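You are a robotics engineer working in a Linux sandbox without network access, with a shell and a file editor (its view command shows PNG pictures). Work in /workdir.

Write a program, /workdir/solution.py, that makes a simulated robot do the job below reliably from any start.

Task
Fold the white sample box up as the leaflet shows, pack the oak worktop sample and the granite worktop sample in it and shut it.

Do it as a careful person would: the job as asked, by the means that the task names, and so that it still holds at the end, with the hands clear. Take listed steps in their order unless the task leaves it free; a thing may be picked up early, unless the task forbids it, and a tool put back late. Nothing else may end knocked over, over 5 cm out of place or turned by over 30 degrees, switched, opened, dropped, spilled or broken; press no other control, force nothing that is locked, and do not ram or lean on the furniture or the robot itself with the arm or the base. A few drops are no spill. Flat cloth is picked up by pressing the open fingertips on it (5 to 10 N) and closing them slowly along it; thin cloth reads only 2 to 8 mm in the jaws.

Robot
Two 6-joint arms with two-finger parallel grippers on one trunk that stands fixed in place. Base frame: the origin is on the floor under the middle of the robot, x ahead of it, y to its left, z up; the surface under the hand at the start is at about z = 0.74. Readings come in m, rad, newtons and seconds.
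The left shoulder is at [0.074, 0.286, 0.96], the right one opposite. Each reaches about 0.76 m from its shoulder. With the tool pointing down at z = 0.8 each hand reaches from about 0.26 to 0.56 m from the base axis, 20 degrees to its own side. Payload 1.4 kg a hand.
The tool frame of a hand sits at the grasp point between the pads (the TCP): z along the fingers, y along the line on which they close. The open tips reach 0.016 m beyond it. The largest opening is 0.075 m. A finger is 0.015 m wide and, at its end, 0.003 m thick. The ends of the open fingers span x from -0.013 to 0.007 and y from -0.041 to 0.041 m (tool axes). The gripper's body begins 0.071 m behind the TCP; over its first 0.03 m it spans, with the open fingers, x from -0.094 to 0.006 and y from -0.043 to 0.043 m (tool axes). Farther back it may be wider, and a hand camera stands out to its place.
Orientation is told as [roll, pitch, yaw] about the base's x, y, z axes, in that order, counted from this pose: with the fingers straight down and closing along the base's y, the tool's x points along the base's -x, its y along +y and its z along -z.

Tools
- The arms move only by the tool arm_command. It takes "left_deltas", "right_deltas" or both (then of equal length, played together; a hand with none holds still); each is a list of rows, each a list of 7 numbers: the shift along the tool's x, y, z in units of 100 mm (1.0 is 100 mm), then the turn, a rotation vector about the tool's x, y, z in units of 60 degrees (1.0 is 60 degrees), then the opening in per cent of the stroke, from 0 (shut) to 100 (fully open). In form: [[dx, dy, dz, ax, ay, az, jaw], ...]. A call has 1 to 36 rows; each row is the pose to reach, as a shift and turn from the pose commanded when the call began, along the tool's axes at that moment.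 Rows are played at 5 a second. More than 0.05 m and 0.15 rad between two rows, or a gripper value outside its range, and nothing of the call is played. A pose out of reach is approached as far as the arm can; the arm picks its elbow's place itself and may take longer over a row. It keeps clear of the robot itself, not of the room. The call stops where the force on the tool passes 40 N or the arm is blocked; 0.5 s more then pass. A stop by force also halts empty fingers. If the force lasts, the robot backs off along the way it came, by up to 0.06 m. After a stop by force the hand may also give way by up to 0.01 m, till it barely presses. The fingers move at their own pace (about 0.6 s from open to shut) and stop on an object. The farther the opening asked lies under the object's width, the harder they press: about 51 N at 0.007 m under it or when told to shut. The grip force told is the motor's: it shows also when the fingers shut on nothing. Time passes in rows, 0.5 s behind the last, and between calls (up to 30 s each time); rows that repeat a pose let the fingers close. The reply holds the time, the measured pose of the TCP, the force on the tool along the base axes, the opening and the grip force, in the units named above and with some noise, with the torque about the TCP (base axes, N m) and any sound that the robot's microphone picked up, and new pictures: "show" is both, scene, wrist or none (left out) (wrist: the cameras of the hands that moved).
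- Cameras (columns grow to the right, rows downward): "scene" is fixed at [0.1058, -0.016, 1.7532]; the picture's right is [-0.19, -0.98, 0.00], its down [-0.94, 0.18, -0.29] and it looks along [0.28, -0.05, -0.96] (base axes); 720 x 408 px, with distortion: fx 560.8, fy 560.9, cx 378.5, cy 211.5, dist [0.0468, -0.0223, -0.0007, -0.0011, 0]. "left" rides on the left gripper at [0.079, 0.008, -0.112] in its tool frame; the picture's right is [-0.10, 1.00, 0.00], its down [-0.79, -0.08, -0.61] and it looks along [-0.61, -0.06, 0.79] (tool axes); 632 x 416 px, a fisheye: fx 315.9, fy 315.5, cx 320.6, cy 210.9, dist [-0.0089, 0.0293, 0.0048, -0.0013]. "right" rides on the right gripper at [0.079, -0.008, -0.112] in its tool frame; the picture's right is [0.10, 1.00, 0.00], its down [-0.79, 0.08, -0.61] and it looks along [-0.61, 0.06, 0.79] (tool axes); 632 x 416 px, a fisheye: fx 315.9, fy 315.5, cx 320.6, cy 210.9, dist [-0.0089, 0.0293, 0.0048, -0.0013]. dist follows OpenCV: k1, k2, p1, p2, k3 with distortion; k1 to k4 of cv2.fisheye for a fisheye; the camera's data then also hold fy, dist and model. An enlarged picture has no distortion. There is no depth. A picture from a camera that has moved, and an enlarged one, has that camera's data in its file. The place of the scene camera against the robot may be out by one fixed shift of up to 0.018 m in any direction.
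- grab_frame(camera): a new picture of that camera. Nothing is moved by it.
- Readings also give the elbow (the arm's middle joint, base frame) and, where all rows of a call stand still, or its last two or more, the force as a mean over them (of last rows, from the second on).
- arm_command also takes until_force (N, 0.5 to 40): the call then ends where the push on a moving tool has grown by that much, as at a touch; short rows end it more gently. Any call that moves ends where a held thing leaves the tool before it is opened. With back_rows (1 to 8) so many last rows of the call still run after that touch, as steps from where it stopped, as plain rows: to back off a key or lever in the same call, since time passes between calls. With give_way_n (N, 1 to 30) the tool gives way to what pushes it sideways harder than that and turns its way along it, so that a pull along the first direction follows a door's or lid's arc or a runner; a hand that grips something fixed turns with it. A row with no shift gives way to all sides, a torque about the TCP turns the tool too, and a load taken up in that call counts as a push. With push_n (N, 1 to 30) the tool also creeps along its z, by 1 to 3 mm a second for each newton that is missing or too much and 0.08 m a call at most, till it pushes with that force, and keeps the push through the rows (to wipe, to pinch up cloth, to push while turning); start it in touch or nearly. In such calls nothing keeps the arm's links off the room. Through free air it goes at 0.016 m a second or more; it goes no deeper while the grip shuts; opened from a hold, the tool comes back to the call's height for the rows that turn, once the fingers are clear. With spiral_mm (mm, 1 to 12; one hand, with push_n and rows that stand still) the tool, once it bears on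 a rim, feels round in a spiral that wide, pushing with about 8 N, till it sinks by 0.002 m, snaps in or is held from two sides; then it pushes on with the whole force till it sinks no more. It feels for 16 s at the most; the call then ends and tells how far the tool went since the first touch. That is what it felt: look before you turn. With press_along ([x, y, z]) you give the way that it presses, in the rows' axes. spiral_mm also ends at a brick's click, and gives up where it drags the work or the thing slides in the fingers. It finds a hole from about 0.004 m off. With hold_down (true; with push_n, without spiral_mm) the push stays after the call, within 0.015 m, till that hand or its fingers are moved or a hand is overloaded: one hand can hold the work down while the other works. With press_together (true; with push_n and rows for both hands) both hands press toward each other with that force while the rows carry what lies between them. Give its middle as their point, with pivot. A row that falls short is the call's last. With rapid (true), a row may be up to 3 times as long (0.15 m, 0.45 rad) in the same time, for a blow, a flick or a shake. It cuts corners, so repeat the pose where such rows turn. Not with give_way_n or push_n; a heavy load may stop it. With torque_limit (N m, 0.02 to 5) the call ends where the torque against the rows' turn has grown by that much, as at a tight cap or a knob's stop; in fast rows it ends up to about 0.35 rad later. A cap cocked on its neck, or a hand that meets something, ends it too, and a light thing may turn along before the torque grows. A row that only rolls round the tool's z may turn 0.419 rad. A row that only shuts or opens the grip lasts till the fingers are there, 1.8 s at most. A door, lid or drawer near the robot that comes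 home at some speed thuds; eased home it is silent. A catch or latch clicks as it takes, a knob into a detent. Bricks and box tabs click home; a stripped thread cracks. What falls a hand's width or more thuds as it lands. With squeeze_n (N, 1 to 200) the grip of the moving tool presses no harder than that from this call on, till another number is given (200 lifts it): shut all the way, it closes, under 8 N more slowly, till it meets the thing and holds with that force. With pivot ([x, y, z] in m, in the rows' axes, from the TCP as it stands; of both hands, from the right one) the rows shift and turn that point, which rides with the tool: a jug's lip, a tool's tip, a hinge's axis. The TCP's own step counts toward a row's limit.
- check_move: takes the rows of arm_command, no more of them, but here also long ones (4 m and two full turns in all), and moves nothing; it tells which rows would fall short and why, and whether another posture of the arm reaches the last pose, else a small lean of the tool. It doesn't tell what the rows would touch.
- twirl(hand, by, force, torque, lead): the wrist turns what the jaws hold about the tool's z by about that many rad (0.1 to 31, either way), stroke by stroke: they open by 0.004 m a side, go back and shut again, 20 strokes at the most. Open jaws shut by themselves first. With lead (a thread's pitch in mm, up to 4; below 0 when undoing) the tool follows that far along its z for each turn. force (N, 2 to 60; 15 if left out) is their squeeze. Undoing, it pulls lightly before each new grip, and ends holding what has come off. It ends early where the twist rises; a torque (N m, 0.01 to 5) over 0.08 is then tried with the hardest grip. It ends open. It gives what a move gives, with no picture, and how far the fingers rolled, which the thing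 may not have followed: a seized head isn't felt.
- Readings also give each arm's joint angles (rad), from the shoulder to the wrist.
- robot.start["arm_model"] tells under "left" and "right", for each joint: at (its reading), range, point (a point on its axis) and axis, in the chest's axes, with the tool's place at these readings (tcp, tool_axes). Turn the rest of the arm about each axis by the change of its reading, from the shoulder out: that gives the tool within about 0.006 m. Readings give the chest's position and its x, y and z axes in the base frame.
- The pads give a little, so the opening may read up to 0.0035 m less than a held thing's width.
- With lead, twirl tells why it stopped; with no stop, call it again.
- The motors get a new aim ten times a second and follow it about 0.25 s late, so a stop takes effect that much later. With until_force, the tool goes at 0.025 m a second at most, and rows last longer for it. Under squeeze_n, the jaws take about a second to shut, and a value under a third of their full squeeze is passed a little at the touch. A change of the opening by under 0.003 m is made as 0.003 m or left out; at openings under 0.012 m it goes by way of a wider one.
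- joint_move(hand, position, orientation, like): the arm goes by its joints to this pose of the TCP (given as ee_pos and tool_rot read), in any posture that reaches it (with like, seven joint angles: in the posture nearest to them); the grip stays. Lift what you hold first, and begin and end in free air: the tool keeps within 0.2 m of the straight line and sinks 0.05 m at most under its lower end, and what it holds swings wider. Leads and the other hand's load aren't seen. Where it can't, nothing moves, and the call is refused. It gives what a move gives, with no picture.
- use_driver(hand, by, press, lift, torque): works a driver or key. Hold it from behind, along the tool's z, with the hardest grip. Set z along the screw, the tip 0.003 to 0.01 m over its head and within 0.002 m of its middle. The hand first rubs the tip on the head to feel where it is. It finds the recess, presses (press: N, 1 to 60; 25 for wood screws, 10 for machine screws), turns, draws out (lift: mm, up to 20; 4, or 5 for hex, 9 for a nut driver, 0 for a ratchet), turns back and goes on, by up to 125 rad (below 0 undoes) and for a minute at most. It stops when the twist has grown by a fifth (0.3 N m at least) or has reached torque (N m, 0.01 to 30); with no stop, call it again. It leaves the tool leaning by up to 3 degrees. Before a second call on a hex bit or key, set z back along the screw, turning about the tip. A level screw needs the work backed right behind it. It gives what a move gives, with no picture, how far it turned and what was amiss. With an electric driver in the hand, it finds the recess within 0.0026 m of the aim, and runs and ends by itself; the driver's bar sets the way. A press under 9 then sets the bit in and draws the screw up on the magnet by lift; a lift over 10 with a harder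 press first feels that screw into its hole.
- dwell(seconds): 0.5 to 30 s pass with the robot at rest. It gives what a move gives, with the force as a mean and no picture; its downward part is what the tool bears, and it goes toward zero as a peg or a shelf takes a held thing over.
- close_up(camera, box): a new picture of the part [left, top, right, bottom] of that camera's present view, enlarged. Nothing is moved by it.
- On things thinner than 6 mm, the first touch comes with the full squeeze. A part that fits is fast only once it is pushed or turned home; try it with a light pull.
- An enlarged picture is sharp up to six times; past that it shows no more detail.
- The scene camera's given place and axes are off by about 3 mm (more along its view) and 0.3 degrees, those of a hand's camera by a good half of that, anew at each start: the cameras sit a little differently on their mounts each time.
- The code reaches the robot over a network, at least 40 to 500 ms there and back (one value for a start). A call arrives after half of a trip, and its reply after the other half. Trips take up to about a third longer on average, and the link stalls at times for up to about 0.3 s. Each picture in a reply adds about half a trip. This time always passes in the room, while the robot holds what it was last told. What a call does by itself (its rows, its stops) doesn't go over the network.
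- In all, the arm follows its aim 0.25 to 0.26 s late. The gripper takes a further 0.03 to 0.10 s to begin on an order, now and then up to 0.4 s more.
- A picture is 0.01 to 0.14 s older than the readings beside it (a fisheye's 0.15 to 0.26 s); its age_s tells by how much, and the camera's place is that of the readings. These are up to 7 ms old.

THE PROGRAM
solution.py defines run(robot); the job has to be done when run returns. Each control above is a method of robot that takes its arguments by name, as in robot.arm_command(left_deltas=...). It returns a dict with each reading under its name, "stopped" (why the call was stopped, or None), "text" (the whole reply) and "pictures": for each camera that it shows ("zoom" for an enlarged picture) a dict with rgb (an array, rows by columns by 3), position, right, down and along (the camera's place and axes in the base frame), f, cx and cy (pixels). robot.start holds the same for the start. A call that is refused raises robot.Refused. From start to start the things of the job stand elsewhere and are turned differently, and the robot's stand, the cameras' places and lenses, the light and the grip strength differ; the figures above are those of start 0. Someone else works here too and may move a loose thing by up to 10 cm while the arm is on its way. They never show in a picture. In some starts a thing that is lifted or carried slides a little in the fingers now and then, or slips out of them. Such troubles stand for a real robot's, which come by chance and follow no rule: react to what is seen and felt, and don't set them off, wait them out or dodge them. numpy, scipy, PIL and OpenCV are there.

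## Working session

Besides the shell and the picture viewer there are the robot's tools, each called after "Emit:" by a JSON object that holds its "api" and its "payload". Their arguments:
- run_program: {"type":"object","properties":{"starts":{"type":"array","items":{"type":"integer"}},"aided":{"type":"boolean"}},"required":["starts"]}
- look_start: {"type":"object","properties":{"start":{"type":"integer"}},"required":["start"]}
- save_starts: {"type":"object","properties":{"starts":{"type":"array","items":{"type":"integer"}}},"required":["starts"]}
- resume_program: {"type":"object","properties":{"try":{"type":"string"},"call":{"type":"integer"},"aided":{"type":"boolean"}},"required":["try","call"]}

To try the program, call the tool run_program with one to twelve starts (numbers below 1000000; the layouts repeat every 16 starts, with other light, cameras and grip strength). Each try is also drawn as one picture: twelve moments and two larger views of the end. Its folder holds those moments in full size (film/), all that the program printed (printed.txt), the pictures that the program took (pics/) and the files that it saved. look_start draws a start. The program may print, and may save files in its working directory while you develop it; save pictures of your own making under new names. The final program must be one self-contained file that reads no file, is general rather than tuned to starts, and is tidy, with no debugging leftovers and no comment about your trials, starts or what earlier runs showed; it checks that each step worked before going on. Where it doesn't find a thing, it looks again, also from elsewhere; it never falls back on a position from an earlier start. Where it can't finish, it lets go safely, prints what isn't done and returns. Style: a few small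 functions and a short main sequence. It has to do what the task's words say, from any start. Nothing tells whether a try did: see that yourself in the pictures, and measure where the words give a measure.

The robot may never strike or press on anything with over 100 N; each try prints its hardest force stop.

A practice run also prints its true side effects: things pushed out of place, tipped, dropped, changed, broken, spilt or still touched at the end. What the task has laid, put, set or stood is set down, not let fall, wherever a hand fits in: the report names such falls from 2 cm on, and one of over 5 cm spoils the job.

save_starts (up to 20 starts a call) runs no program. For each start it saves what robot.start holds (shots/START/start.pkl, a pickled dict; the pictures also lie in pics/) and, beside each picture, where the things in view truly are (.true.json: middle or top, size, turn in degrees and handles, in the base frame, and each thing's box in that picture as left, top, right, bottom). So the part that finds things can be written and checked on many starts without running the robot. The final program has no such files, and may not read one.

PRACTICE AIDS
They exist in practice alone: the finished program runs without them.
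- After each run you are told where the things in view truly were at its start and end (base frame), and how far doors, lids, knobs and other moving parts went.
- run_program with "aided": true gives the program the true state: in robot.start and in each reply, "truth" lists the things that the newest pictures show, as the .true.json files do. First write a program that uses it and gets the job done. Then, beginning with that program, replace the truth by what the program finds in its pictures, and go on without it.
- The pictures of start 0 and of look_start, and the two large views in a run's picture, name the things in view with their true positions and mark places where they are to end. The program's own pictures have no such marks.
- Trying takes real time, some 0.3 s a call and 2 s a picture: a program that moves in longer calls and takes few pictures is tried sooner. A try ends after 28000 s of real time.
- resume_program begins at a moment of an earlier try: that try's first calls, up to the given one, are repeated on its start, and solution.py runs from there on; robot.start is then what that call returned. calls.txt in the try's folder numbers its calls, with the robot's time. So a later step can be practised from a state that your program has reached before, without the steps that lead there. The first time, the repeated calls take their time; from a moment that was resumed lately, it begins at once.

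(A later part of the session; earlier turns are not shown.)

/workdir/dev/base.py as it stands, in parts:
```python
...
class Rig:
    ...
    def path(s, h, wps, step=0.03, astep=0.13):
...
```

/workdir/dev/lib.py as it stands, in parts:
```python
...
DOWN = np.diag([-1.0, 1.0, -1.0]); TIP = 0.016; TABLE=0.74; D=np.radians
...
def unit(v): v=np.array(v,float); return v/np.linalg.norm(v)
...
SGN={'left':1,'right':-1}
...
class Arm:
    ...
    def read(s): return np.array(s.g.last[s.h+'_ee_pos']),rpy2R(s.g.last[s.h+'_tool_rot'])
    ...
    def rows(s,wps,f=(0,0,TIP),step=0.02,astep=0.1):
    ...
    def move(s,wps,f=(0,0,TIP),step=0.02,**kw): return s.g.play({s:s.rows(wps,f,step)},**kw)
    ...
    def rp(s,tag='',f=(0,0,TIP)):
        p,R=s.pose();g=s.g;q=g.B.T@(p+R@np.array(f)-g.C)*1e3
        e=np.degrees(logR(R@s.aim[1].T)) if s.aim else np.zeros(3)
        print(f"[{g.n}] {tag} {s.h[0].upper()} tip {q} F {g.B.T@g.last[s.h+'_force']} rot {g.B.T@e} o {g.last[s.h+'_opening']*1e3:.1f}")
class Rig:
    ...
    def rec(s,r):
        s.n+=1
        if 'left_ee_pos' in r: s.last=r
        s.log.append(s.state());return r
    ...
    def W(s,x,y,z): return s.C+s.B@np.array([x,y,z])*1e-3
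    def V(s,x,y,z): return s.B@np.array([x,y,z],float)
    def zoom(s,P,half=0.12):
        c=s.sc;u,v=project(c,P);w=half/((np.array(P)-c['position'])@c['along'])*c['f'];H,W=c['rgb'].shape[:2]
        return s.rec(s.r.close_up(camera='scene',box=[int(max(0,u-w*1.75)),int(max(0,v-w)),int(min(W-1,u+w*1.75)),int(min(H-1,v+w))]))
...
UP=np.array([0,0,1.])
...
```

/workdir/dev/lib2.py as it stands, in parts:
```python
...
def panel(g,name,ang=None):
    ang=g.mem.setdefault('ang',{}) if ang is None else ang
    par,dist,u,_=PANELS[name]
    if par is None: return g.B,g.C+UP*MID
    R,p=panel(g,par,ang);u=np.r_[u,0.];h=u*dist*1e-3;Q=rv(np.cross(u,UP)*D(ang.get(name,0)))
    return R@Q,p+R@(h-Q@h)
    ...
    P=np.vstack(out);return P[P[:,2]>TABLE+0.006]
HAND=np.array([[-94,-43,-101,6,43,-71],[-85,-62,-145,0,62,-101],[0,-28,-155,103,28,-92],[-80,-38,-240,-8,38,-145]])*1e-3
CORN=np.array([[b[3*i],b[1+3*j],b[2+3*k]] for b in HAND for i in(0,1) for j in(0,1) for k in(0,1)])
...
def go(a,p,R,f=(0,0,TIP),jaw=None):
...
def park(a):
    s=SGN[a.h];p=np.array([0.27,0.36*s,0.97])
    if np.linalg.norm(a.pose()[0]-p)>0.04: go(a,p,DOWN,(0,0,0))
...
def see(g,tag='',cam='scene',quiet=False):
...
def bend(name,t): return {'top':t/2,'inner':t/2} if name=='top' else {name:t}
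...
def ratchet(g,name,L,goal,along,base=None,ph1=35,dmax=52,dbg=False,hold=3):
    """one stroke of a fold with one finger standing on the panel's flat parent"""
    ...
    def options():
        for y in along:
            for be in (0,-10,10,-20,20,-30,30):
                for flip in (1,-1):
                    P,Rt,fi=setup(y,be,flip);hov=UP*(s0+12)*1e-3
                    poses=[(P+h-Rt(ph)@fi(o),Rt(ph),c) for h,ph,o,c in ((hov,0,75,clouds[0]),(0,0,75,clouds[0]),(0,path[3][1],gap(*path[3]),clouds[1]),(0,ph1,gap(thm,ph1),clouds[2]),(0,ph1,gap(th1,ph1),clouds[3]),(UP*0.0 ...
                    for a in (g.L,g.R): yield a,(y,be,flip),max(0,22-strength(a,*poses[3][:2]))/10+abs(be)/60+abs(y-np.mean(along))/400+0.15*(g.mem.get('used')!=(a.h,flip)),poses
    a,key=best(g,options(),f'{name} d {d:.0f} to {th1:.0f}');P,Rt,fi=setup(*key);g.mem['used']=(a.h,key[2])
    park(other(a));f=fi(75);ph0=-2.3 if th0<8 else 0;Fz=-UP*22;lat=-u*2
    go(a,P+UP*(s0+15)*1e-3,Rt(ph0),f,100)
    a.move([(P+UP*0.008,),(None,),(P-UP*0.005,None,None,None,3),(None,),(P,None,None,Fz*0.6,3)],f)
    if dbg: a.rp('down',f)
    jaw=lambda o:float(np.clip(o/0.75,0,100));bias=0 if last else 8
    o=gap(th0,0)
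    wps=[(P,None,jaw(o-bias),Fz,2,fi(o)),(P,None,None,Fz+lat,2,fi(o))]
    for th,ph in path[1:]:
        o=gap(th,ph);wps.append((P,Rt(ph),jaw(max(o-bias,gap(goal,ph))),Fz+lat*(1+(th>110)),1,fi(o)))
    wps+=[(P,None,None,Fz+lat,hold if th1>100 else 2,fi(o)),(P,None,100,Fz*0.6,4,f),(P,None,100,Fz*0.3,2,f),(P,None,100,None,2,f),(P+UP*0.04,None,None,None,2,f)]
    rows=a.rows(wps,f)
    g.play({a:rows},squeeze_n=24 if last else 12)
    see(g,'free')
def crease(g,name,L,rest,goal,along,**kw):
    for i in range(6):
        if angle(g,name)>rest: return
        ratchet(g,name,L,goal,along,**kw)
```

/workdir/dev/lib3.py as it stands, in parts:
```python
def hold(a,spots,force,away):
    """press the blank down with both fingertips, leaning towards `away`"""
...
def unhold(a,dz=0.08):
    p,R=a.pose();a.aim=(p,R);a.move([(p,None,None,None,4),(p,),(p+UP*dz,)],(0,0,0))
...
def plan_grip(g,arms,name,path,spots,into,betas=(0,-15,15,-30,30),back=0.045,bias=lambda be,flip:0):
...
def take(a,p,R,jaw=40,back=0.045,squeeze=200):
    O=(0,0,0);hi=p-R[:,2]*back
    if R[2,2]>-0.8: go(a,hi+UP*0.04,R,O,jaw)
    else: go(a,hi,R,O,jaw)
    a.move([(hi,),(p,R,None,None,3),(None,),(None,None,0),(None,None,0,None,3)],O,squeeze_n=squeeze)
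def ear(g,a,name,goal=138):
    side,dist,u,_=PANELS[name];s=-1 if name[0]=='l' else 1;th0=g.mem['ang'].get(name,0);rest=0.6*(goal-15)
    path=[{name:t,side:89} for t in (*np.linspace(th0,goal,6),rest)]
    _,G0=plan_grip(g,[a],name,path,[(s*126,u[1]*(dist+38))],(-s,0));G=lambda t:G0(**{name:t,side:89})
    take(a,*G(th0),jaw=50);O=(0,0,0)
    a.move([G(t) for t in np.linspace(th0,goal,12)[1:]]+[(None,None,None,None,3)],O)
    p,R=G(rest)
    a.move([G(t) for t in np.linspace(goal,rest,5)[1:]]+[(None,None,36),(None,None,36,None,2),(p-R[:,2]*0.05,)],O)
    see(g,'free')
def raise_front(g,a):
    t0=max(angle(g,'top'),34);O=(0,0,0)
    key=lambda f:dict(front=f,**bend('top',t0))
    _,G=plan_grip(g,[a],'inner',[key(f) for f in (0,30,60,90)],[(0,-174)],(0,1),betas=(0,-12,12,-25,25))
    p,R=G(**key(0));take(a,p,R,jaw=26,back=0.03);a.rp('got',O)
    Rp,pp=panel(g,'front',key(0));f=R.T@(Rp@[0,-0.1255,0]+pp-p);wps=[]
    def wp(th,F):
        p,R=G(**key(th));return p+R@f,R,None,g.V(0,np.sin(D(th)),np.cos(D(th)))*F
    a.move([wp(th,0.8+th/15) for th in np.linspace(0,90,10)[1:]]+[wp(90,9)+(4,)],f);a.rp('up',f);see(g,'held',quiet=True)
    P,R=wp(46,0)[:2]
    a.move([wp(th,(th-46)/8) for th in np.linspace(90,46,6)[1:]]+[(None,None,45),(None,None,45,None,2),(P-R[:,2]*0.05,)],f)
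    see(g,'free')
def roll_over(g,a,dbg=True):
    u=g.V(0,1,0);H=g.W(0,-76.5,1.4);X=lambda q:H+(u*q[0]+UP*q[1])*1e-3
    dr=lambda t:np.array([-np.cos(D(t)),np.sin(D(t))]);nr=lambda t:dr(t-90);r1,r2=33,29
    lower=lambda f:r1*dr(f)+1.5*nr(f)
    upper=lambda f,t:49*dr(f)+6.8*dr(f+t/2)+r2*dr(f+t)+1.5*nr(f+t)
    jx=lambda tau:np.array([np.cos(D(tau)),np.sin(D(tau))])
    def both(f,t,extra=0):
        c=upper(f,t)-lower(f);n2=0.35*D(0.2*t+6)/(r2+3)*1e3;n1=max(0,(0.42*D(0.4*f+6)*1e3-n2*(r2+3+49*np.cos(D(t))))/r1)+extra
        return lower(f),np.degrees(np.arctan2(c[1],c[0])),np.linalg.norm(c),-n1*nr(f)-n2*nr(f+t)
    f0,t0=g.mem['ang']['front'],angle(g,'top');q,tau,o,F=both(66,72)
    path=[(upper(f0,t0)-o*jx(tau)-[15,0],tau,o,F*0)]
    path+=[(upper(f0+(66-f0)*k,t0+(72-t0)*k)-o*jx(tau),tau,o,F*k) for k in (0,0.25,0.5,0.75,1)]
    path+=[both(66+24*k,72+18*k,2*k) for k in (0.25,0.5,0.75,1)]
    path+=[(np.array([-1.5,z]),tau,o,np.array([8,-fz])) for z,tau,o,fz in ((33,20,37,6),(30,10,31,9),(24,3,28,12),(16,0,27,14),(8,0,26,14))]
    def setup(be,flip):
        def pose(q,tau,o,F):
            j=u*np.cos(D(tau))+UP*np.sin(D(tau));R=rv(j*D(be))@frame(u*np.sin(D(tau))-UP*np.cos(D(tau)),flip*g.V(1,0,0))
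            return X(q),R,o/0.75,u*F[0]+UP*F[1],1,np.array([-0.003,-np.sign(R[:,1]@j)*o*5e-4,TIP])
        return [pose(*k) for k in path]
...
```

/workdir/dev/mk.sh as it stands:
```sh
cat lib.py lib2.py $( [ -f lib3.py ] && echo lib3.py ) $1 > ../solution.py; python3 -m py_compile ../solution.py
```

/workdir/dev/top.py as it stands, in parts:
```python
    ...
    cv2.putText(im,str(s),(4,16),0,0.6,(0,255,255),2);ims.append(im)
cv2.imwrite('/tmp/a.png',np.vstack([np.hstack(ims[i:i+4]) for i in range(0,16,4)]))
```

Emit:
{"api": "resume_program", "payload": {"try": "038_start8", "call": 146, "aided": true}}

```text
start 8: the program ran to its end; ended at 350 s after 24 calls; force stops 0; side effects: sample box back is still touched; picture: runs/039_start8/film.png
truly, at the start (base frame, m): white sample box middle [0.435, -0.031, 0.741], turned 4.0 degrees; oak worktop sample middle [0.518, 0.355, 0.75], turned 154.0 degrees; white sample box inside top [0.435, -0.03, 0.743], turned 4.0 degrees; granite worktop sample middle [0.533, -0.407, 0.75], turned 36.0 degrees; white sample box left lid wing middle [0.321, 0.162, 0.741], turned to 0.0 degrees (shut 90.0, open 0.0); white sample box left front ear middle [0.331, -0.141, 0.741], turned to -0.0 degrees (shut 90.0, open 0.0); white sample box lid middle [0.421, 0.165, 0.741], turned to 0.0 degrees (shut 90.0, open 0.0); white sample box lid flap middle [0.415, 0.257, 0.741], turned to 0.0 degrees (shut 90.0, open 0.0); white sample box inner wall middle [0.446, -0.188, 0.741], turned to 0.0 degrees (shut 90.0, open 0.0); white sample box wall top middle [0.444, -0.16, 0.741], turned to -0.0 degrees (shut 90.0, open 0.0); white sample box left back ear middle [0.317, 0.061, 0.741], turned to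 0.0 degrees (shut 90.0, open 0.0); white sample box back wall middle [0.428, 0.07, 0.741], turned to -0.0 degrees (shut 90.0, open 0.0); white sample box front wall middle [0.442, -0.132, 0.741], turned to -0.0 degrees (shut 90.0, open 0.0); white sample box left side middle [0.324, -0.039, 0.741], turned to 0.0 degrees (shut 90.0, open 0.0); white sample box right lid wing middle [0.521, 0.176, 0.741], turned to 0.0 degrees (shut 90.0, open 0.0); white sample box right back ear middle [0.539, 0.077, 0.741], turned to 0.0 degrees (shut 90.0, open 0.0)
truly, at the end (base frame, m): white sample box middle [0.443, 0.039, 0.741], turned 7.0 degrees; oak worktop sample middle [0.518, 0.358, 0.75], turned 150.0 degrees; white sample box inside top [0.442, 0.041, 0.743], turned 7.0 degrees; granite worktop sample middle [0.533, -0.407, 0.75], turned 36.0 degrees; white sample box back wall middle [0.43, 0.14, 0.741], turned to 0.0 degrees (shut 90.0, open 0.0); white sample box right back ear middle [0.524, 0.151, 0.764], turned to 0.3 degrees (shut 90.0, open 0.0); white sample box left back ear middle [0.333, 0.127, 0.763], turned to -6.4 degrees (shut 90.0, open 0.0); white sample box lid middle [0.417, 0.235, 0.741], turned to -0.0 degrees (shut 90.0, open 0.0); white sample box right side middle [0.537, 0.052, 0.764], turned to 68.4 degrees (shut 90.0, open 0.0); white sample box left side middle [0.348, 0.027, 0.765], turned to 70.0 degrees (shut 90.0, open 0.0); white sample box right lid wing middle [0.517, 0.251, 0.742], turned to 0.4 degrees (shut 90.0, open 0.0); white sample box left lid wing middle [0.317, 0.225, 0.742], turned to 0.3 degrees (shut 90.0, open 0.0); white sample box front wall middle [0.454, -0.053, 0.76], turned to 48.1 degrees (shut 90.0, open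 0.0); white sample box right front ear middle [0.522, -0.033, 0.775], turned to 72.0 degrees (shut 90.0, open 0.0); white sample box left front ear middle [0.385, -0.052, 0.774], turned to 70.3 degrees (shut 90.0, open 0.0); white sample box lid flap middle [0.406, 0.326, 0.742], turned to 0.0 degrees (shut 90.0, open 0.0)
truly, parts that move: white sample box left lid wing turns from 90 (shut) to 0 (open) degrees: 0 at the start, 0 to 0.3 on the way, 0.3 at the end; white sample box left front ear turns from 90 (shut) to 0 (open) degrees: -0 at the start, -0 to 101.1 on the way, 70.3 at the end; white sample box lid turns from 90 (shut) to 0 (open) degrees: 0 at the start, 0 to 1.7 on the way, -0 at the end; white sample box lid flap turns from 90 (shut) to 0 (open) degrees: 0 at the start, 0 to 0 on the way, 0 at the end; white sample box inner wall turns from 90 (shut) to 0 (open) degrees: 0 at the start, -2.1 to 14.6 on the way, 1.5 at the end; white sample box wall top turns from 90 (shut) to 0 (open) degrees: -0 at the start, -0 to 25.7 on the way, 12.7 at the end; white sample box left back ear turns from 90 (shut) to 0 (open) degrees: 0 at the start, -6.5 to 0 on the way, -6.4 at the end; white sample box back wall turns from 90 (shut) to 0 (open) degrees: -0 at the start, -1 to 2.6 on the way, 0 at the end
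 plan hold left (0, 0, 10, 1) m 0.50 c 52
 plan inner right ((0, -174), -25, -1) m 0.36 c 26
[150] got R tip [   1.7 -166.5   27.9] F [-2.6  0.7  2.4] rot [ 0.1 -0.2  0.1] o 2.0
STOPPED None ['right hand out of reach, approached as far as the arm can: row 18 (row 18: the arm would meet the other arm; short by 0.007 m and 0.052 rad)']
[151] up R tip [  3.9 -65.2  60.1] F [-10.2 -11.4   1.5] rot [0. 0. 0.] o 2.1
[152] held moved [0.1 1.  9. ] 1 tilt 4 inner=7 lid=2 back=3 front=94 rfe=101 lfe=101 rs=72
[154] free moved [1.1 0.9 8. ] 1 tilt 4 inner=1 lid=2 back=2 front=57 lfe=77 rfe=76
 plan fork right (0, -1) m 0.30 c 38
 fork tilt 68 o 46
[157] want [ -0.  -91.3  30.9] R tip [ 15.8 -65.2   5.3] F [  2.1 -10.1   0.4] rot [ 4.1 -2.6 -2.7] o 46.2
[158]  moved [ 3.2 13.8  1. ] 1 front=42 top=11 inner=0 back=-0 lid=0 rfe=72 lfe=66 rs=70
STOPPED stopped in row 2 (right hand): the held thing left the tool; the commanded pose is now the measured one []
[159] want [ -0.  -78.   34.4] R tip [ 18.7 -65.9   5.5] F [ 1.1 -1.4 -1.6] rot [0. 0. 0.] o 45.2
[160]  moved [ 4.6 17.7  2. ] 2 front=45 back=-0 lid=0 rfe=72 lfe=67 rs=70
[161] want [ -0.  -78.   31.4] R tip [ -2.3 -39.7  20.7] F [-4.3 -2.3  2. ] rot [6.8 0.2 1.4] o 31.4
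[162]  moved [-1.4 52.3  1. ] 1 top=14 front=61 back=-0 inner=3 lid=0 ls=69 rs=70
[163] want [ -0.  -78.    9.4] R tip [  4.5 -35.8   5.6] F [-2.1 -3.1 10.9] rot [ 9.1 -1.3  1. ] o 26.0
[164]  moved [ 0.6 75.2  2. ] 2 front=39 top=26 back=-0 inner=12 lfe=65 rfe=72 lid=0 rs=70 ls=69
[165] shut R tip [  7.3 -21.9  22. ] F [5.  5.8 0.9] rot [11.3 -2.2  1.5] o 5.5
[]
[166]  moved [ 2.3 72.1  1. ] 2 top=9 front=70 back=0 inner=-2 lfe=80 rfe=81 lid=-0 rs=68 ls=67
[168] free moved [ 2.4 73.1  5. ] 2 tilt 3 front=62 lfe=78 lid=0 rs=68 ls=70
```

```bash
cd /workdir/dev; ls ../runs/039_start8/pics | tail -22 | grep png | tr '\n' ' '; cat > crop.py <<'EOF'
import sys,cv2,numpy as np
# crop.py cols x0 y0 x1 y1 scale files
cols=int(sys.argv[1]);x0,y0,x1,y1=map(int,sys.argv[2:6]);k=float(sys.argv[6]);I=[]
for f in sys.argv[7:]:
    im=cv2.resize(cv2.imread(f)[y0:y1,x0:x1],None,fx=k,fy=k,interpolation=cv2.INTER_CUBIC);cv2.putText(im,f.split('/')[-1][:-4],(4,16),0,0.55,(0,0,255),2);I.append(im)
while len(I)%cols: I.append(np.zeros_like(I[0]))
cv2.imwrite('/tmp/a.png',np.vstack([np.hstack(I[i:i+cols]) for i in range(0,len(I),cols)]))
EOF
python3 crop.py 3 270 150 500 310 2 $(ls ../runs/039_start8/pics/*scene.png | tail -8 | head -6)
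```

```text
188_scene.png 195_scene.png 197_scene.png 201_scene.png 203_scene.png 205_scene.png 207_scene.png 209_scene.png 211_scene.png 213_zoom.png 
```

View /tmp/a.png

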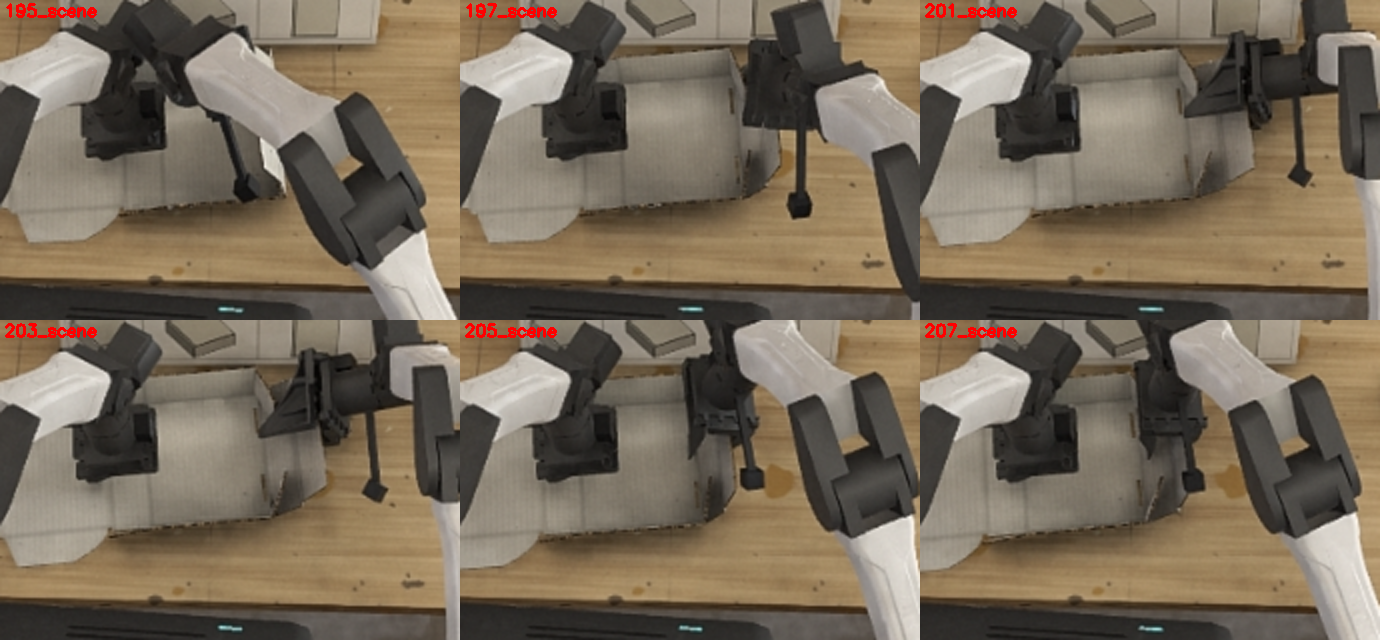

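```bash
cd /workdir/dev; python3 - <<'EOF'
s=open('lib3.py').read()
s=s.replace("def ear(g,a,name,goal=138):","def ear(g,a,name,goal=160,wait=0):")
s=s.replace("[(s*126,u[1]*(dist+38))],(-s,0))","[(s*130,u[1]*(dist+44))],(-s,0),bias=lambda be,flip:0.0*(flip*s*u[1]>0))")
s=s.replace("+[(None,None,None,None,3)],O)\n    p,R=G(rest)","+[(None,None,None,None,3)],O)\n    if wait: g.rec(g.r.dwell(seconds=wait))\n    see(g,'held',quiet=True,cam=a.h);print(' x.out',G(0)[1][:,0]@g.V(*u,0))\n    p,R=G(rest)")
open('lib3.py','w').write(s)
s=open('lib2.py').read()
s=s.replace("[0,-28,-155,103,28,-92]","[55,-24,-145,103,24,-100]")
open('lib2.py','w').write(s)
EOF
cat > g1.py <<'EOF'
FROM=('038_start8',127)
def main(g,W,V,L,R):
    ear(g,R,'lfe',140,0);ear(g,R,'lfe',140,0);ear(g,R,'lfe',140,15);ear(g,R,'rfe',160,0);ear(g,R,'rfe',160,15)
EOF
sh mk.sh g1.py
```

```text
(no output)
```

Emit:
{"api": "resume_program", "payload": {"try": "038_start8", "call": 127, "aided": true}}

```text
start 8: the program ran to its end; ended at 363 s after 32 calls; force stops 0; side effects: sample box lid is still touched; picture: runs/040_start8/film.png
truly, at the start (base frame, m): white sample box middle [0.435, -0.031, 0.741], turned 4.0 degrees; oak worktop sample middle [0.518, 0.355, 0.75], turned 154.0 degrees; white sample box inside top [0.435, -0.03, 0.743], turned 4.0 degrees; granite worktop sample middle [0.533, -0.407, 0.75], turned 36.0 degrees; white sample box left lid wing middle [0.321, 0.162, 0.741], turned to 0.0 degrees (shut 90.0, open 0.0); white sample box left front ear middle [0.331, -0.141, 0.741], turned to -0.0 degrees (shut 90.0, open 0.0); white sample box lid middle [0.421, 0.165, 0.741], turned to 0.0 degrees (shut 90.0, open 0.0); white sample box lid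 flap middle [0.415, 0.257, 0.741], turned to 0.0 degrees (shut 90.0, open 0.0); white sample box inner wall middle [0.446, -0.188, 0.741], turned to 0.0 degrees (shut 90.0, open 0.0); white sample box wall top middle [0.444, -0.16, 0.741], turned to -0.0 degrees (shut 90.0, open 0.0); white sample box left back ear middle [0.317, 0.061, 0.741], turned to 0.0 degrees (shut 90.0, open 0.0); white sample box back wall middle [0.428, 0.07, 0.741], turned to -0.0 degrees (shut 90.0, open 0.0); white sample box front wall middle [0.442, -0.132, 0.741], turned to -0.0 degrees (shut 90.0, open 0.0); white sample box left side middle [0.324, -0.039, 0.741], turned to 0.0 degrees (shut 90.0, open 0.0); white sample box right lid wing middle [0.521, 0.176, 0.741], turned to 0.0 degrees (shut 90.0, open 0.0); white sample box right back ear middle [0.539, 0.077, 0.741], turned to 0.0 degrees (shut 90.0, open 0.0)
truly, at the end (base frame, m): white sample box middle [0.427, -0.04, 0.742], turned -2.0 degrees; oak worktop sample middle [0.518, 0.355, 0.75], turned 154.0 degrees; white sample box inside top [0.427, -0.038, 0.744], turned -2.0 degrees; granite worktop sample middle [0.533, -0.407, 0.75], turned 36.0 degrees; white sample box back wall middle [0.43, 0.061, 0.742], turned to -2.3 degrees (shut 90.0, open 0.0); white sample box lid middle [0.433, 0.157, 0.741], turned to 1.8 degrees (shut 90.0, open 0.0); white sample box right front ear middle [0.487, -0.116, 0.771], turned to 89.1 degrees (shut 90.0, open 0.0); white sample box left back ear middle [0.338, 0.063, 0.767], turned to -6.5 degrees (shut 90.0, open 0.0); white sample box right back ear middle [0.521, 0.058, 0.767], turned to 0.2 degrees (shut 90.0, open 0.0); white sample box right side middle [0.518,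 -0.043, 0.766], turned to 78.3 degrees (shut 90.0, open 0.0); white sample box front wall middle [0.424, -0.141, 0.742], turned to 0.7 degrees (shut 90.0, open 0.0); white sample box left lid wing middle [0.332, 0.163, 0.742], turned to 0.4 degrees (shut 90.0, open 0.0); white sample box right lid wing middle [0.533, 0.157, 0.742], turned to 0.2 degrees (shut 90.0, open 0.0); white sample box wall top middle [0.423, -0.169, 0.742], turned to 0.1 degrees (shut 90.0, open 0.0); white sample box left front ear middle [0.364, -0.118, 0.769], turned to 77.6 degrees (shut 90.0, open 0.0); white sample box inner wall middle [0.422, -0.196, 0.742], turned to -0.0 degrees (shut 90.0, open 0.0)
truly, parts that move: white sample box left lid wing turns from 90 (shut) to 0 (open) degrees: 0 at the start, 0 to 0.4 on the way, 0.4 at the end; white sample box left front ear turns from 90 (shut) to 0 (open) degrees: -0 at the start, -0 to 139.5 on the way, 77.6 at the end; white sample box lid turns from 90 (shut) to 0 (open) degrees: 0 at the start, 0 to 14.7 on the way, 1.8 at the end; white sample box lid flap turns from 90 (shut) to 0 (open) degrees: 0 at the start, 0 to 0.7 on the way, 0.6 at the end; white sample box inner wall turns from 90 (shut) to 0 (open) degrees: 0 at the start, 0 to 0 on the way, -0 at the end; white sample box wall top turns from 90 (shut) to 0 (open) degrees: -0 at the start, -0 to 0.1 on the way, 0.1 at the end; white sample box left back ear turns from 90 (shut) to 0 (open) degrees: 0 at the start, -6.5 to 0 on the way, -6.5 at the end; white sample box back wall turns from 90 (shut) to 0 (open) degrees: -0 at the start, -19.3 to 0.4 on the way, -2.3 at the end
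 plan lfe right ((-130, -117.3), 0, -1) m 0.49 c 62
[131] held moved [0. 0. 4.] 0 tilt 2 lfe=139 back=-9 ls=84 lid=7 front=2
 x.out -1.0000000000000002
[133] free moved [0. 0. 2.] 0 lfe=75 ls=84
 plan lfe right ((-130, -117.3), 0, -1) m 0.49 c 62
[137] held moved [0. 0. 4.] 0 tilt 2 lfe=140 back=-8 lid=6 front=2
 x.out -1.0000000000000002
[139] free moved [0. 0. 2.] 0 lfe=78
 plan lfe right ((-130, -117.3), 0, -1) m 0.49 c 62
[144] held moved [0. 0. 4.] 0 tilt 2 lfe=140 back=-8 lid=6
 x.out -1.0000000000000002
[146] free moved [-0.1 -1.   2. ] 0 
 plan rfe right ((130, -117.3), -15, -1) m 0.17 c 28
[150] held moved [-11.9   2.    4. ] -6 tilt 2 rfe=144 rs=80 back=-9 lid=6 front=2
 x.out 0.9659258262890685
[152] free moved [-11.9   2.    2. ] -6 rfe=81 rs=76
 plan rfe right ((130, -117.3), 0, -1) m 0.25 c 30
[157] held moved [-2. -0.  7.] -1 tilt 4 rfe=157 rs=86 back=-18 lid=14 front=4
 x.out 1.0
[159] free moved [-2. -2.  2.] -1 tilt 1 back=-2 lid=2 rfe=89 rs=78
```

```bash
cd /workdir/dev; python3 - <<'EOF'
s=open('lib3.py').read()
s=s.replace("    if wait: g.rec(g.r.dwell(seconds=wait))\n    see(g,'held',quiet=True,cam=a.h);print(' x.out',G(0)[1][:,0]@g.V(*u,0))\n","")
s=s.replace("bias=lambda be,flip:0.0*(flip*s*u[1]>0)","bias=lambda be,flip:0.3*(flip*s*u[1]>0)")
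s=s.replace("take(a,*G(th0),jaw=50);","take(a,*G(th0),jaw=50,squeeze=20);")
s=s.replace("[G(t) for t in np.linspace(th0,goal,12)[1:]]+[(None,None,None,None,3)]","[G(t)+(None,-UP*1.5) for t in np.linspace(th0,goal,12)[1:]]+[(None,None,None,-UP*1.5,4)]")
s=s.replace("wp(th,0.8+th/15) for th in np.linspace(0,90,10)[1:]]+[wp(90,9)+(4,)]","wp(th,0.8+th/18) for th in np.linspace(0,90,10)[1:]]+[wp(90,6)+(3,)]")
s=s.replace("(None,None,45),(None,None,45,None,2),(P-R[:,2]*0.05,)","(None,None,65),(None,None,65,None,3),(P-R[:,2]*0.06,)")
s=s.replace("-[15,0],tau","-[22,0],tau")
open('lib3.py','w').write(s)
EOF
cat > g1.py <<'EOF'
FROM=('040_start8',159)
def main(g,W,V,L,R):
    ear(g,R,'lfe',158);unhold(L)
    for i in range(2):
        ratchet(g,'top',55,160,(-8,0,8),ph1=45)
    hold(L,[(0,215,3),(-30,215,3),(0,180,3)],22,V(0,1,0))
    raise_front(g,R);roll_over(g,R)
    park(R);g.zoom(W(0,-70,0),0.1)
EOF
sh mk.sh g1.py
```

```text
(no output)
```

Emit:
{"api": "resume_program", "payload": {"try": "040_start8", "call": 159, "aided": true}}

```text
start 8: the program ran to its end; ended at 435 s after 23 calls; force stops 0; side effects: sample box lid is still touched; picture: runs/041_start8/film.png
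truly, at the start (base frame, m): white sample box middle [0.435, -0.031, 0.741], turned 4.0 degrees; oak worktop sample middle [0.518, 0.355, 0.75], turned 154.0 degrees; white sample box inside top [0.435, -0.03, 0.743], turned 4.0 degrees; granite worktop sample middle [0.533, -0.407, 0.75], turned 36.0 degrees; white sample box left lid wing middle [0.321, 0.162, 0.741], turned to 0.0 degrees (shut 90.0, open 0.0); white sample box left front ear middle [0.331, -0.141, 0.741], turned to -0.0 degrees (shut 90.0, open 0.0); white sample box lid middle [0.421, 0.165, 0.741], turned to 0.0 degrees (shut 90.0, open 0.0); white sample box lid flap middle [0.415, 0.257, 0.741], turned to 0.0 degrees (shut 90.0, open 0.0); white sample box inner wall middle [0.446, -0.188, 0.741], turned to 0.0 degrees (shut 90.0, open 0.0); white sample box wall top middle [0.444, -0.16, 0.741], turned to -0.0 degrees (shut 90.0, open 0.0); white sample box left back ear middle [0.317, 0.061, 0.741], turned to 0.0 degrees (shut 90.0, open 0.0); white sample box back wall middle [0.428, 0.07, 0.741], turned to -0.0 degrees (shut 90.0, open 0.0); white sample box front wall middle [0.442, -0.132, 0.741], turned to -0.0 degrees (shut 90.0, open 0.0); white sample box left side middle [0.324, -0.039, 0.741], turned to 0.0 degrees (shut 90.0, open 0.0); white sample box right lid wing middle [0.521, 0.176, 0.741], turned to 0.0 degrees (shut 90.0, open 0.0); white sample box right back ear middle [0.539, 0.077, 0.741], turned to 0.0 degrees (shut 90.0, open 0.0)
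truly, at the end (base frame, m): white sample box middle [0.441, -0.027, 0.743], turned -6.0 degrees; oak worktop sample middle [0.518, 0.355, 0.75], turned 154.0 degrees; white sample box inside top [0.441, -0.025, 0.745], turned -6.0 degrees; granite worktop sample middle [0.533, -0.407, 0.75], turned 36.0 degrees; white sample box lid middle [0.463, 0.169, 0.741], turned to 2.6 degrees (shut 90.0, open 0.0); white sample box lid flap middle [0.473, 0.26, 0.742], turned to 0.6 degrees (shut 90.0, open 0.0); white sample box left lid wing middle [0.363, 0.184, 0.742], turned to 0.4 degrees (shut 90.0, open 0.0); white sample box right lid wing middle [0.563, 0.161, 0.742], turned to 0.2 degrees (shut 90.0, open 0.0); white sample box back wall middle [0.452, 0.074, 0.743], turned to -3.1 degrees (shut 90.0, open 0.0); white sample box left front ear middle [0.373, -0.095, 0.77], turned to 85.6 degrees (shut 90.0, open 0.0); white sample box inner wall middle [0.423, -0.181, 0.749], turned to 0.4 degrees (shut 90.0, open 0.0); white sample box wall top middle [0.426, -0.155, 0.742], turned to 15.1 degrees (shut 90.0, open 0.0); white sample box front wall middle [0.429, -0.127, 0.742], turned to -0.5 degrees (shut 90.0, open 0.0); white sample box right front ear middle [0.498, -0.11, 0.775], turned to 84.7 degrees (shut 90.0, open 0.0); white sample box left back ear middle [0.36, 0.083, 0.768], turned to -6.5 degrees (shut 90.0, open 0.0); white sample box right back ear middle [0.545, 0.063, 0.767], turned to 0.1 degrees (shut 90.0, open 0.0)
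truly, parts that move: white sample box left lid wing turns from 90 (shut) to 0 (open) degrees: 0 at the start, 0 to 0.4 on the way, 0.4 at the end; white sample box left front ear turns from 90 (shut) to 0 (open) degrees: -0 at the start, -0 to 156.9 on the way, 85.6 at the end; white sample box lid turns from 90 (shut) to 0 (open) degrees: 0 at the start, 0 to 14.7 on the way, 2.6 at the end; white sample box lid flap turns from 90 (shut) to 0 (open) degrees: 0 at the start, 0 to 0.7 on the way, 0.6 at the end; white sample box inner wall turns from 90 (shut) to 0 (open) degrees: 0 at the start, -0.2 to 1 on the way, 0.4 at the end; white sample box wall top turns from 90 (shut) to 0 (open) degrees: -0 at the start, -0 to 19.7 on the way, 15.1 at the end; white sample box left back ear turns from 90 (shut) to 0 (open) degrees: 0 at the start, -6.5 to 0 on the way, -6.5 at the end; white sample box back wall turns from 90 (shut) to 0 (open) degrees: -0 at the start, -19.3 to 0.4 on the way, -3.1 at the end
 plan lfe right ((-130, -117.3), 0, -1) m 0.53 c 62
[164] free moved [0. 0. 3.] 0 tilt 1 lfe=86
 plan top d 15 to 58 right (-8, 10, 1) m 0.20 c 20
[170] free moved [12.6 12.4  3. ] -4 tilt 1 top=8 rfe=94 back=-2
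 plan top d 16 to 67 right (0, 20, 1) m 0.31 c 16
STOPPED stopped in row 20 (right hand): the held thing left the tool; the commanded pose is now the measured one []
[174] free moved [0.9 1.1 3. ] 0 tilt 1 top=20 inner=1
 plan hold left (0, 0, 10, 1) m 0.50 c 60
 plan inner right ((0, -174), -25, -1) m 0.10 c 26
[178] got R tip [   2.4 -156.4   17. ] F [-2.  -0.   1.4] rot [ 3.9 -1.2 -1.8] o 0.0
[179] up R tip [  9.2 -19.8  39.8] F [-5.9 -8.5 -0.9] rot [12.9 -4.1 -1.8] o 0.0
[180] held moved [0. 0. 3.] 0 rs=72 rfe=85 front=-0
[182] free moved [0. 0. 3.] 0 top=15 front=-0 rfe=85
 plan fork right (0, -1) m 0.31 c -28
on.py", line 500, in roll_over
    _,key=best(g,((a,(be,flip),abs(be)/60,[(w[0]-w[1]@w[5],w[1],pts) for w in setup(be,flip)]) for be in (0,-12,12,-25,25) for flip in (1,-1)),'fork')
          ~~~~^^^^^^^^^^^^^^^^^^^^^^^^^^^^^^^^^^^^^^^^^^^^^^^^^^^^^^^^^^^^^^^^^^^^^^^^^^^^^^^^^^^^^^^^^^^^^^^^^^^^^^^^^^^^^^^^^^^^^^^^^^^^^^^^^^^^^^^^
  File "solution.py", line 348, in best
    if top[0]<-5: raise ValueError('no plan '+tag)
                  ^^^^^^^^^^^^^^^^^^^^^^^^^^^^^^^^
ValueError: no plan fork
```

```bash
cd /workdir/dev; python3 - <<'EOF'
s=open('lib3.py').read()
i=s.index("def raise_front(");j=s.index("def roll_over(")
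s=s[:i]+'''def drag(a,spots,shift):
    g=a.g;hold(a,spots,6,g.V(0,SGN[a.h],0));p,R=a.aim;d=np.r_[shift,0.];F=-UP*6+unit(d)*2.8
    a.move([(p,R,None,F,2),(p+d,R,None,F,4),(None,None,None,F,2)],(0,0,0));unhold(a);see(g,'dragged')
def raise_front(g,a,t0=36):
    O=(0,0,0);u=g.V(0,1,0)
    key=lambda f:dict(front=f,**bend('top',t0))
    _,G=plan_grip(g,[a],'inner',[key(f) for f in (0,30,60,90)],[(0,-177)],(0,1),betas=(0,-12,12,-25,25))
    p,R=G(**key(0));sy=np.sign(R[2,1]);low=lambda o:np.array([-0.003,-sy*(o*5e-4+0.002),TIP])
    Rp,pp=panel(g,'inner');E=Rp@[0,-0.181,0]+pp;E[2]=TABLE
    go(a,E-u*0.012+UP*0.04,R,low(32),32/0.75)
    a.move([(E-u*0.012+UP*0.006,),(None,),(E-u*0.012-UP*0.002,None,None,None,2),(E+u*0.017-UP*0.002,None,None,u*0.7,5),(None,None,None,u*0.7,2)],low(32));a.rp('under',low(32))
    a.move([(p,R,0,None,4,O),(None,None,0,None,2,O)],low(32));a.rp('got',O)
    if g.last[a.h+'_opening']<0.001: raise ValueError('missed')
    Rp,pp=panel(g,'front',key(0));f=R.T@(Rp@[0,-0.1255,0]+pp-p)
    def wp(th,F):
        p,R=G(**key(th));return p+R@f,R,None,g.V(0,np.sin(D(th)),np.cos(D(th))-0.15)*F
    a.move([wp(th,0.8+th/18) for th in np.linspace(0,90,10)[1:]]+[wp(90,6)+(3,)],f);a.rp('up',f);see(g,'held',quiet=True)
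    p,R=G(front=45,**bend('top',18));P=p+R@f
    a.move([wp(th,(th-46)/8) for th in np.linspace(90,54,5)[1:]]+[(P,R,0),(None,None,65),(None,None,65,None,3),(P-R[:,2]*0.06,)],f)
    see(g,'free')
'''+s[j:]
open('lib3.py','w').write(s)
s=open('lib2.py').read()
s=s.replace("ph0=-2.3 if th0<8","ph0=-3.8 if th0<8")
open('lib2.py','w').write(s)
EOF
cat > g1.py <<'EOF'
FROM=('036_start8',113)
def main(g,W,V,L,R):
    drag(R,[(0,0,3)],(-0.048,0.005))
    crease(g,'rs',50,82,149,(-50,-25,0,25,50))
    go(R,W(0,-130,130),DOWN,jaw=40)
    hold(L,[(0,150,3),(-40,150,3)],22,V(0,1,0))
    ear(g,R,'lfe');ear(g,R,'rfe');unhold(L)
    for i in range(2):
        ratchet(g,'top',55,160,(-15,0,15))
    hold(L,[(0,215,3),(-30,215,3),(0,180,3)],22,V(0,1,0))
    raise_front(g,R);roll_over(g,R)
    park(R);g.zoom(W(0,-70,0),0.1)
EOF
sh mk.sh g1.py
```

```text
(no output)
```

Emit:
{"api": "resume_program", "payload": {"try": "036_start8", "call": 113, "aided": true}}

```text
start 8: the program ran to its end; ended at 352 s after 46 calls; force stops 0; side effects: sample box lid is still touched; picture: runs/042_start8/film.png
truly, at the start (base frame, m): white sample box middle [0.435, -0.031, 0.741], turned 4.0 degrees; oak worktop sample middle [0.518, 0.355, 0.75], turned 154.0 degrees; white sample box inside top [0.435, -0.03, 0.743], turned 4.0 degrees; granite worktop sample middle [0.533, -0.407, 0.75], turned 36.0 degrees; white sample box left lid wing middle [0.321, 0.162, 0.741], turned to 0.0 degrees (shut 90.0, open 0.0); white sample box left front ear middle [0.331, -0.141, 0.741], turned to -0.0 degrees (shut 90.0, open 0.0); white sample box lid middle [0.421, 0.165, 0.741], turned to 0.0 degrees (shut 90.0, open 0.0); white sample box lid flap middle [0.415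, 0.257, 0.741], turned to 0.0 degrees (shut 90.0, open 0.0); white sample box inner wall middle [0.446, -0.188, 0.741], turned to 0.0 degrees (shut 90.0, open 0.0); white sample box wall top middle [0.444, -0.16, 0.741], turned to -0.0 degrees (shut 90.0, open 0.0); white sample box left back ear middle [0.317, 0.061, 0.741], turned to 0.0 degrees (shut 90.0, open 0.0); white sample box back wall middle [0.428, 0.07, 0.741], turned to -0.0 degrees (shut 90.0, open 0.0); white sample box front wall middle [0.442, -0.132, 0.741], turned to -0.0 degrees (shut 90.0, open 0.0); white sample box left side middle [0.324, -0.039, 0.741], turned to 0.0 degrees (shut 90.0, open 0.0); white sample box right lid wing middle [0.521, 0.176, 0.741], turned to 0.0 degrees (shut 90.0, open 0.0); white sample box right back ear middle [0.539, 0.077, 0.741], turned to 0.0 degrees (shut 90.0, open 0.0)
truly, at the end (base frame, m): white sample box middle [0.42, -0.01, 0.742], turned -2.0 degrees; oak worktop sample middle [0.518, 0.355, 0.75], turned 154.0 degrees; white sample box inside top [0.42, -0.009, 0.743], turned -2.0 degrees; granite worktop sample middle [0.533, -0.407, 0.75], turned 36.0 degrees; white sample box lid middle [0.428, 0.187, 0.741], turned to 0.0 degrees (shut 90.0, open 0.0); white sample box inner wall middle [0.413, -0.167, 0.742], turned to 0.2 degrees (shut 90.0, open 0.0); white sample box wall top middle [0.414, -0.139, 0.742], turned to 0.6 degrees (shut 90.0, open 0.0); white sample box lid flap middle [0.432, 0.278, 0.742], turned to 0.3 degrees (shut 90.0, open 0.0); white sample box front wall middle [0.416, -0.111, 0.742], turned to -0.0 degrees (shut 90.0, open 0.0); white sample box left lid wing middle [0.328, 0.194, 0.742], turned to 0.3 degrees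 (shut 90.0, open 0.0); white sample box right lid wing middle [0.529, 0.186, 0.742], turned to 0.2 degrees (shut 90.0, open 0.0); white sample box left front ear middle [0.354, -0.092, 0.769], turned to 66.3 degrees (shut 90.0, open 0.0); white sample box back wall middle [0.424, 0.091, 0.741], turned to -0.0 degrees (shut 90.0, open 0.0); white sample box right front ear middle [0.478, -0.093, 0.769], turned to 75.4 degrees (shut 90.0, open 0.0); white sample box left back ear middle [0.332, 0.094, 0.766], turned to -6.5 degrees (shut 90.0, open 0.0); white sample box right back ear middle [0.516, 0.086, 0.766], turned to -5.1 degrees (shut 90.0, open 0.0)
truly, parts that move: white sample box left lid wing turns from 90 (shut) to 0 (open) degrees: 0 at the start, 0 to 0.3 on the way, 0.3 at the end; white sample box left front ear turns from 90 (shut) to 0 (open) degrees: -0 at the start, -7.1 to 124.5 on the way, 66.3 at the end; white sample box lid turns from 90 (shut) to 0 (open) degrees: 0 at the start, 0 to 1.8 on the way, 0 at the end; white sample box lid flap turns from 90 (shut) to 0 (open) degrees: 0 at the start, 0 to 0.3 on the way, 0.3 at the end; white sample box inner wall turns from 90 (shut) to 0 (open) degrees: 0 at the start, -0.2 to 0.8 on the way, 0.2 at the end; white sample box wall top turns from 90 (shut) to 0 (open) degrees: -0 at the start, -0.1 to 1.3 on the way, 0.6 at the end; white sample box left back ear turns from 90 (shut) to 0 (open) degrees: 0 at the start, -6.5 to 0 on the way, -6.5 at the end; white sample box back wall turns from 90 (shut) to 0 (open) degrees: -0 at the start, -2.3 to -0 on the way, -0 at the end
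 plan hold right (0, 0, 10, 1) m 0.37 c 49
[118] dragged moved [-35.7   5.1   1. ] -3 
 plan rs d 52 to 149 right (-50, 0, 1) m 0.29 c 28
[122] free moved [0. 0. 1.] 0 rs=80 rfe=-3 rbe=-3
 plan rs d 52 to 149 right (-50, 0, 1) m 0.28 c 28
[126] free moved [ 1. -0.  1.] 0 rfe=-4 rs=82 rbe=-4
 plan rs d 52 to 149 right (-50, 0, 1) m 0.28 c 28
[130] free moved [0. 0. 1.] 0 rs=83
 plan hold left (0, 0, 10, 1) m 0.57 c 51
 plan lfe right ((-130, -117.3), 15, -1) m 0.23 c 33
STOPPED None ['right hand out of reach, approached as far as the arm can: row 28 (row 28: the arm would meet the other arm; short by 0.005 m and 0.087 rad)']
STOPPED None ['right hand out of reach, approached as far as the arm can: row 1 (row 1: the arm would meet the other arm; short by 0.004 m and 0.105 rad)']
[138] free moved [0. 0. 2.] 0 lfe=124 back=-2 lid=2 ls=89
 plan rfe right ((130, -117.3), 0, -1) m 0.32 c 50
[144] free moved [-7.8  5.3  2. ] -3 back=-0 lid=0 rfe=76 rs=82 top=1 lfe=67
 plan top d 15 to 48 right (0, 10, 1) m 0.45 c 26
[150] free moved [7.9 6.1 1. ] -2 rs=83 ls=84
 plan top d 15 to 47 right (0, 10, 1) m 0.39 c 26
[154] free moved [7.7 5.4 1. ] -1 
 plan hold left (0, 0, 10, 1) m 0.58 c 60
 plan inner right ((0, -177), -25, -1) m 0.08 c 31
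[158] under R tip [  23.  -172.8    0.8] F [ 0.5 -9.9  6.3] rot [-1.7 -4.2  1.8] o 32.1
[159] got R tip [   9.7 -164.8   24.4] F [-0.5 -0.  -1.9] rot [-1.3 -1.8  4. ] o 0.0
Traceback (most recent call last):
  File "solution.py", line 528, in main
    raise_front(g,R);roll_over(g,R)
    ~~~~~~~~~~~^^^^^
  File "solution.py", line 480, in raise_front
    if g.last[a.h+'_opening']<0.001: raise ValueError('missed')
                                     ^^^^^^^^^^^^^^^^^^^^^^^^^^
ValueError: missed
```

```bash
cd /workdir/dev; python3 - <<'EOF'
s=open('lib2.py').read()
s=s.replace("""    a.move([(P+UP*0.008,),(None,),(P-UP*0.005,None,None,None,3),(None,),(P,None,None,Fz*0.6,3)],f)
    if dbg: a.rp('down',f)
""","""    if dbg: a.move([(P+UP*0.008,),(None,)],f);a.rp(f'hover want {g.B.T@(P-g.C)*1e3}',f)
    a.move([(P+UP*0.008,),(None,),(P-UP*0.005,None,None,None,3),(None,),(P,None,None,Fz*0.6,3)],f,show='wrist' if dbg else 'none')
    if dbg: a.rp('down',f)
""")
s=s.replace("    for th,ph in path[1:]:\n        o=gap","    if dbg: a.move(wps,f,squeeze_n=12,show='wrist');f0=fi(o);a.rp('squeezed',f0);wps=[]\n    else: f0=f\n    for th,ph in path[1:]:\n        o=gap").replace("rows=a.rows(wps,f)","rows=a.rows(wps,f0)")
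open('lib2.py','w').write(s)
EOF
cat > g1.py <<'EOF'
FROM=('042_start8',145)
def main(g,W,V,L,R):
    for i in range(2):
        ratchet(g,'top',55,160,(-15,0,15),dbg=True)
EOF
sh mk.sh g1.py
```

```text
(no output)
```

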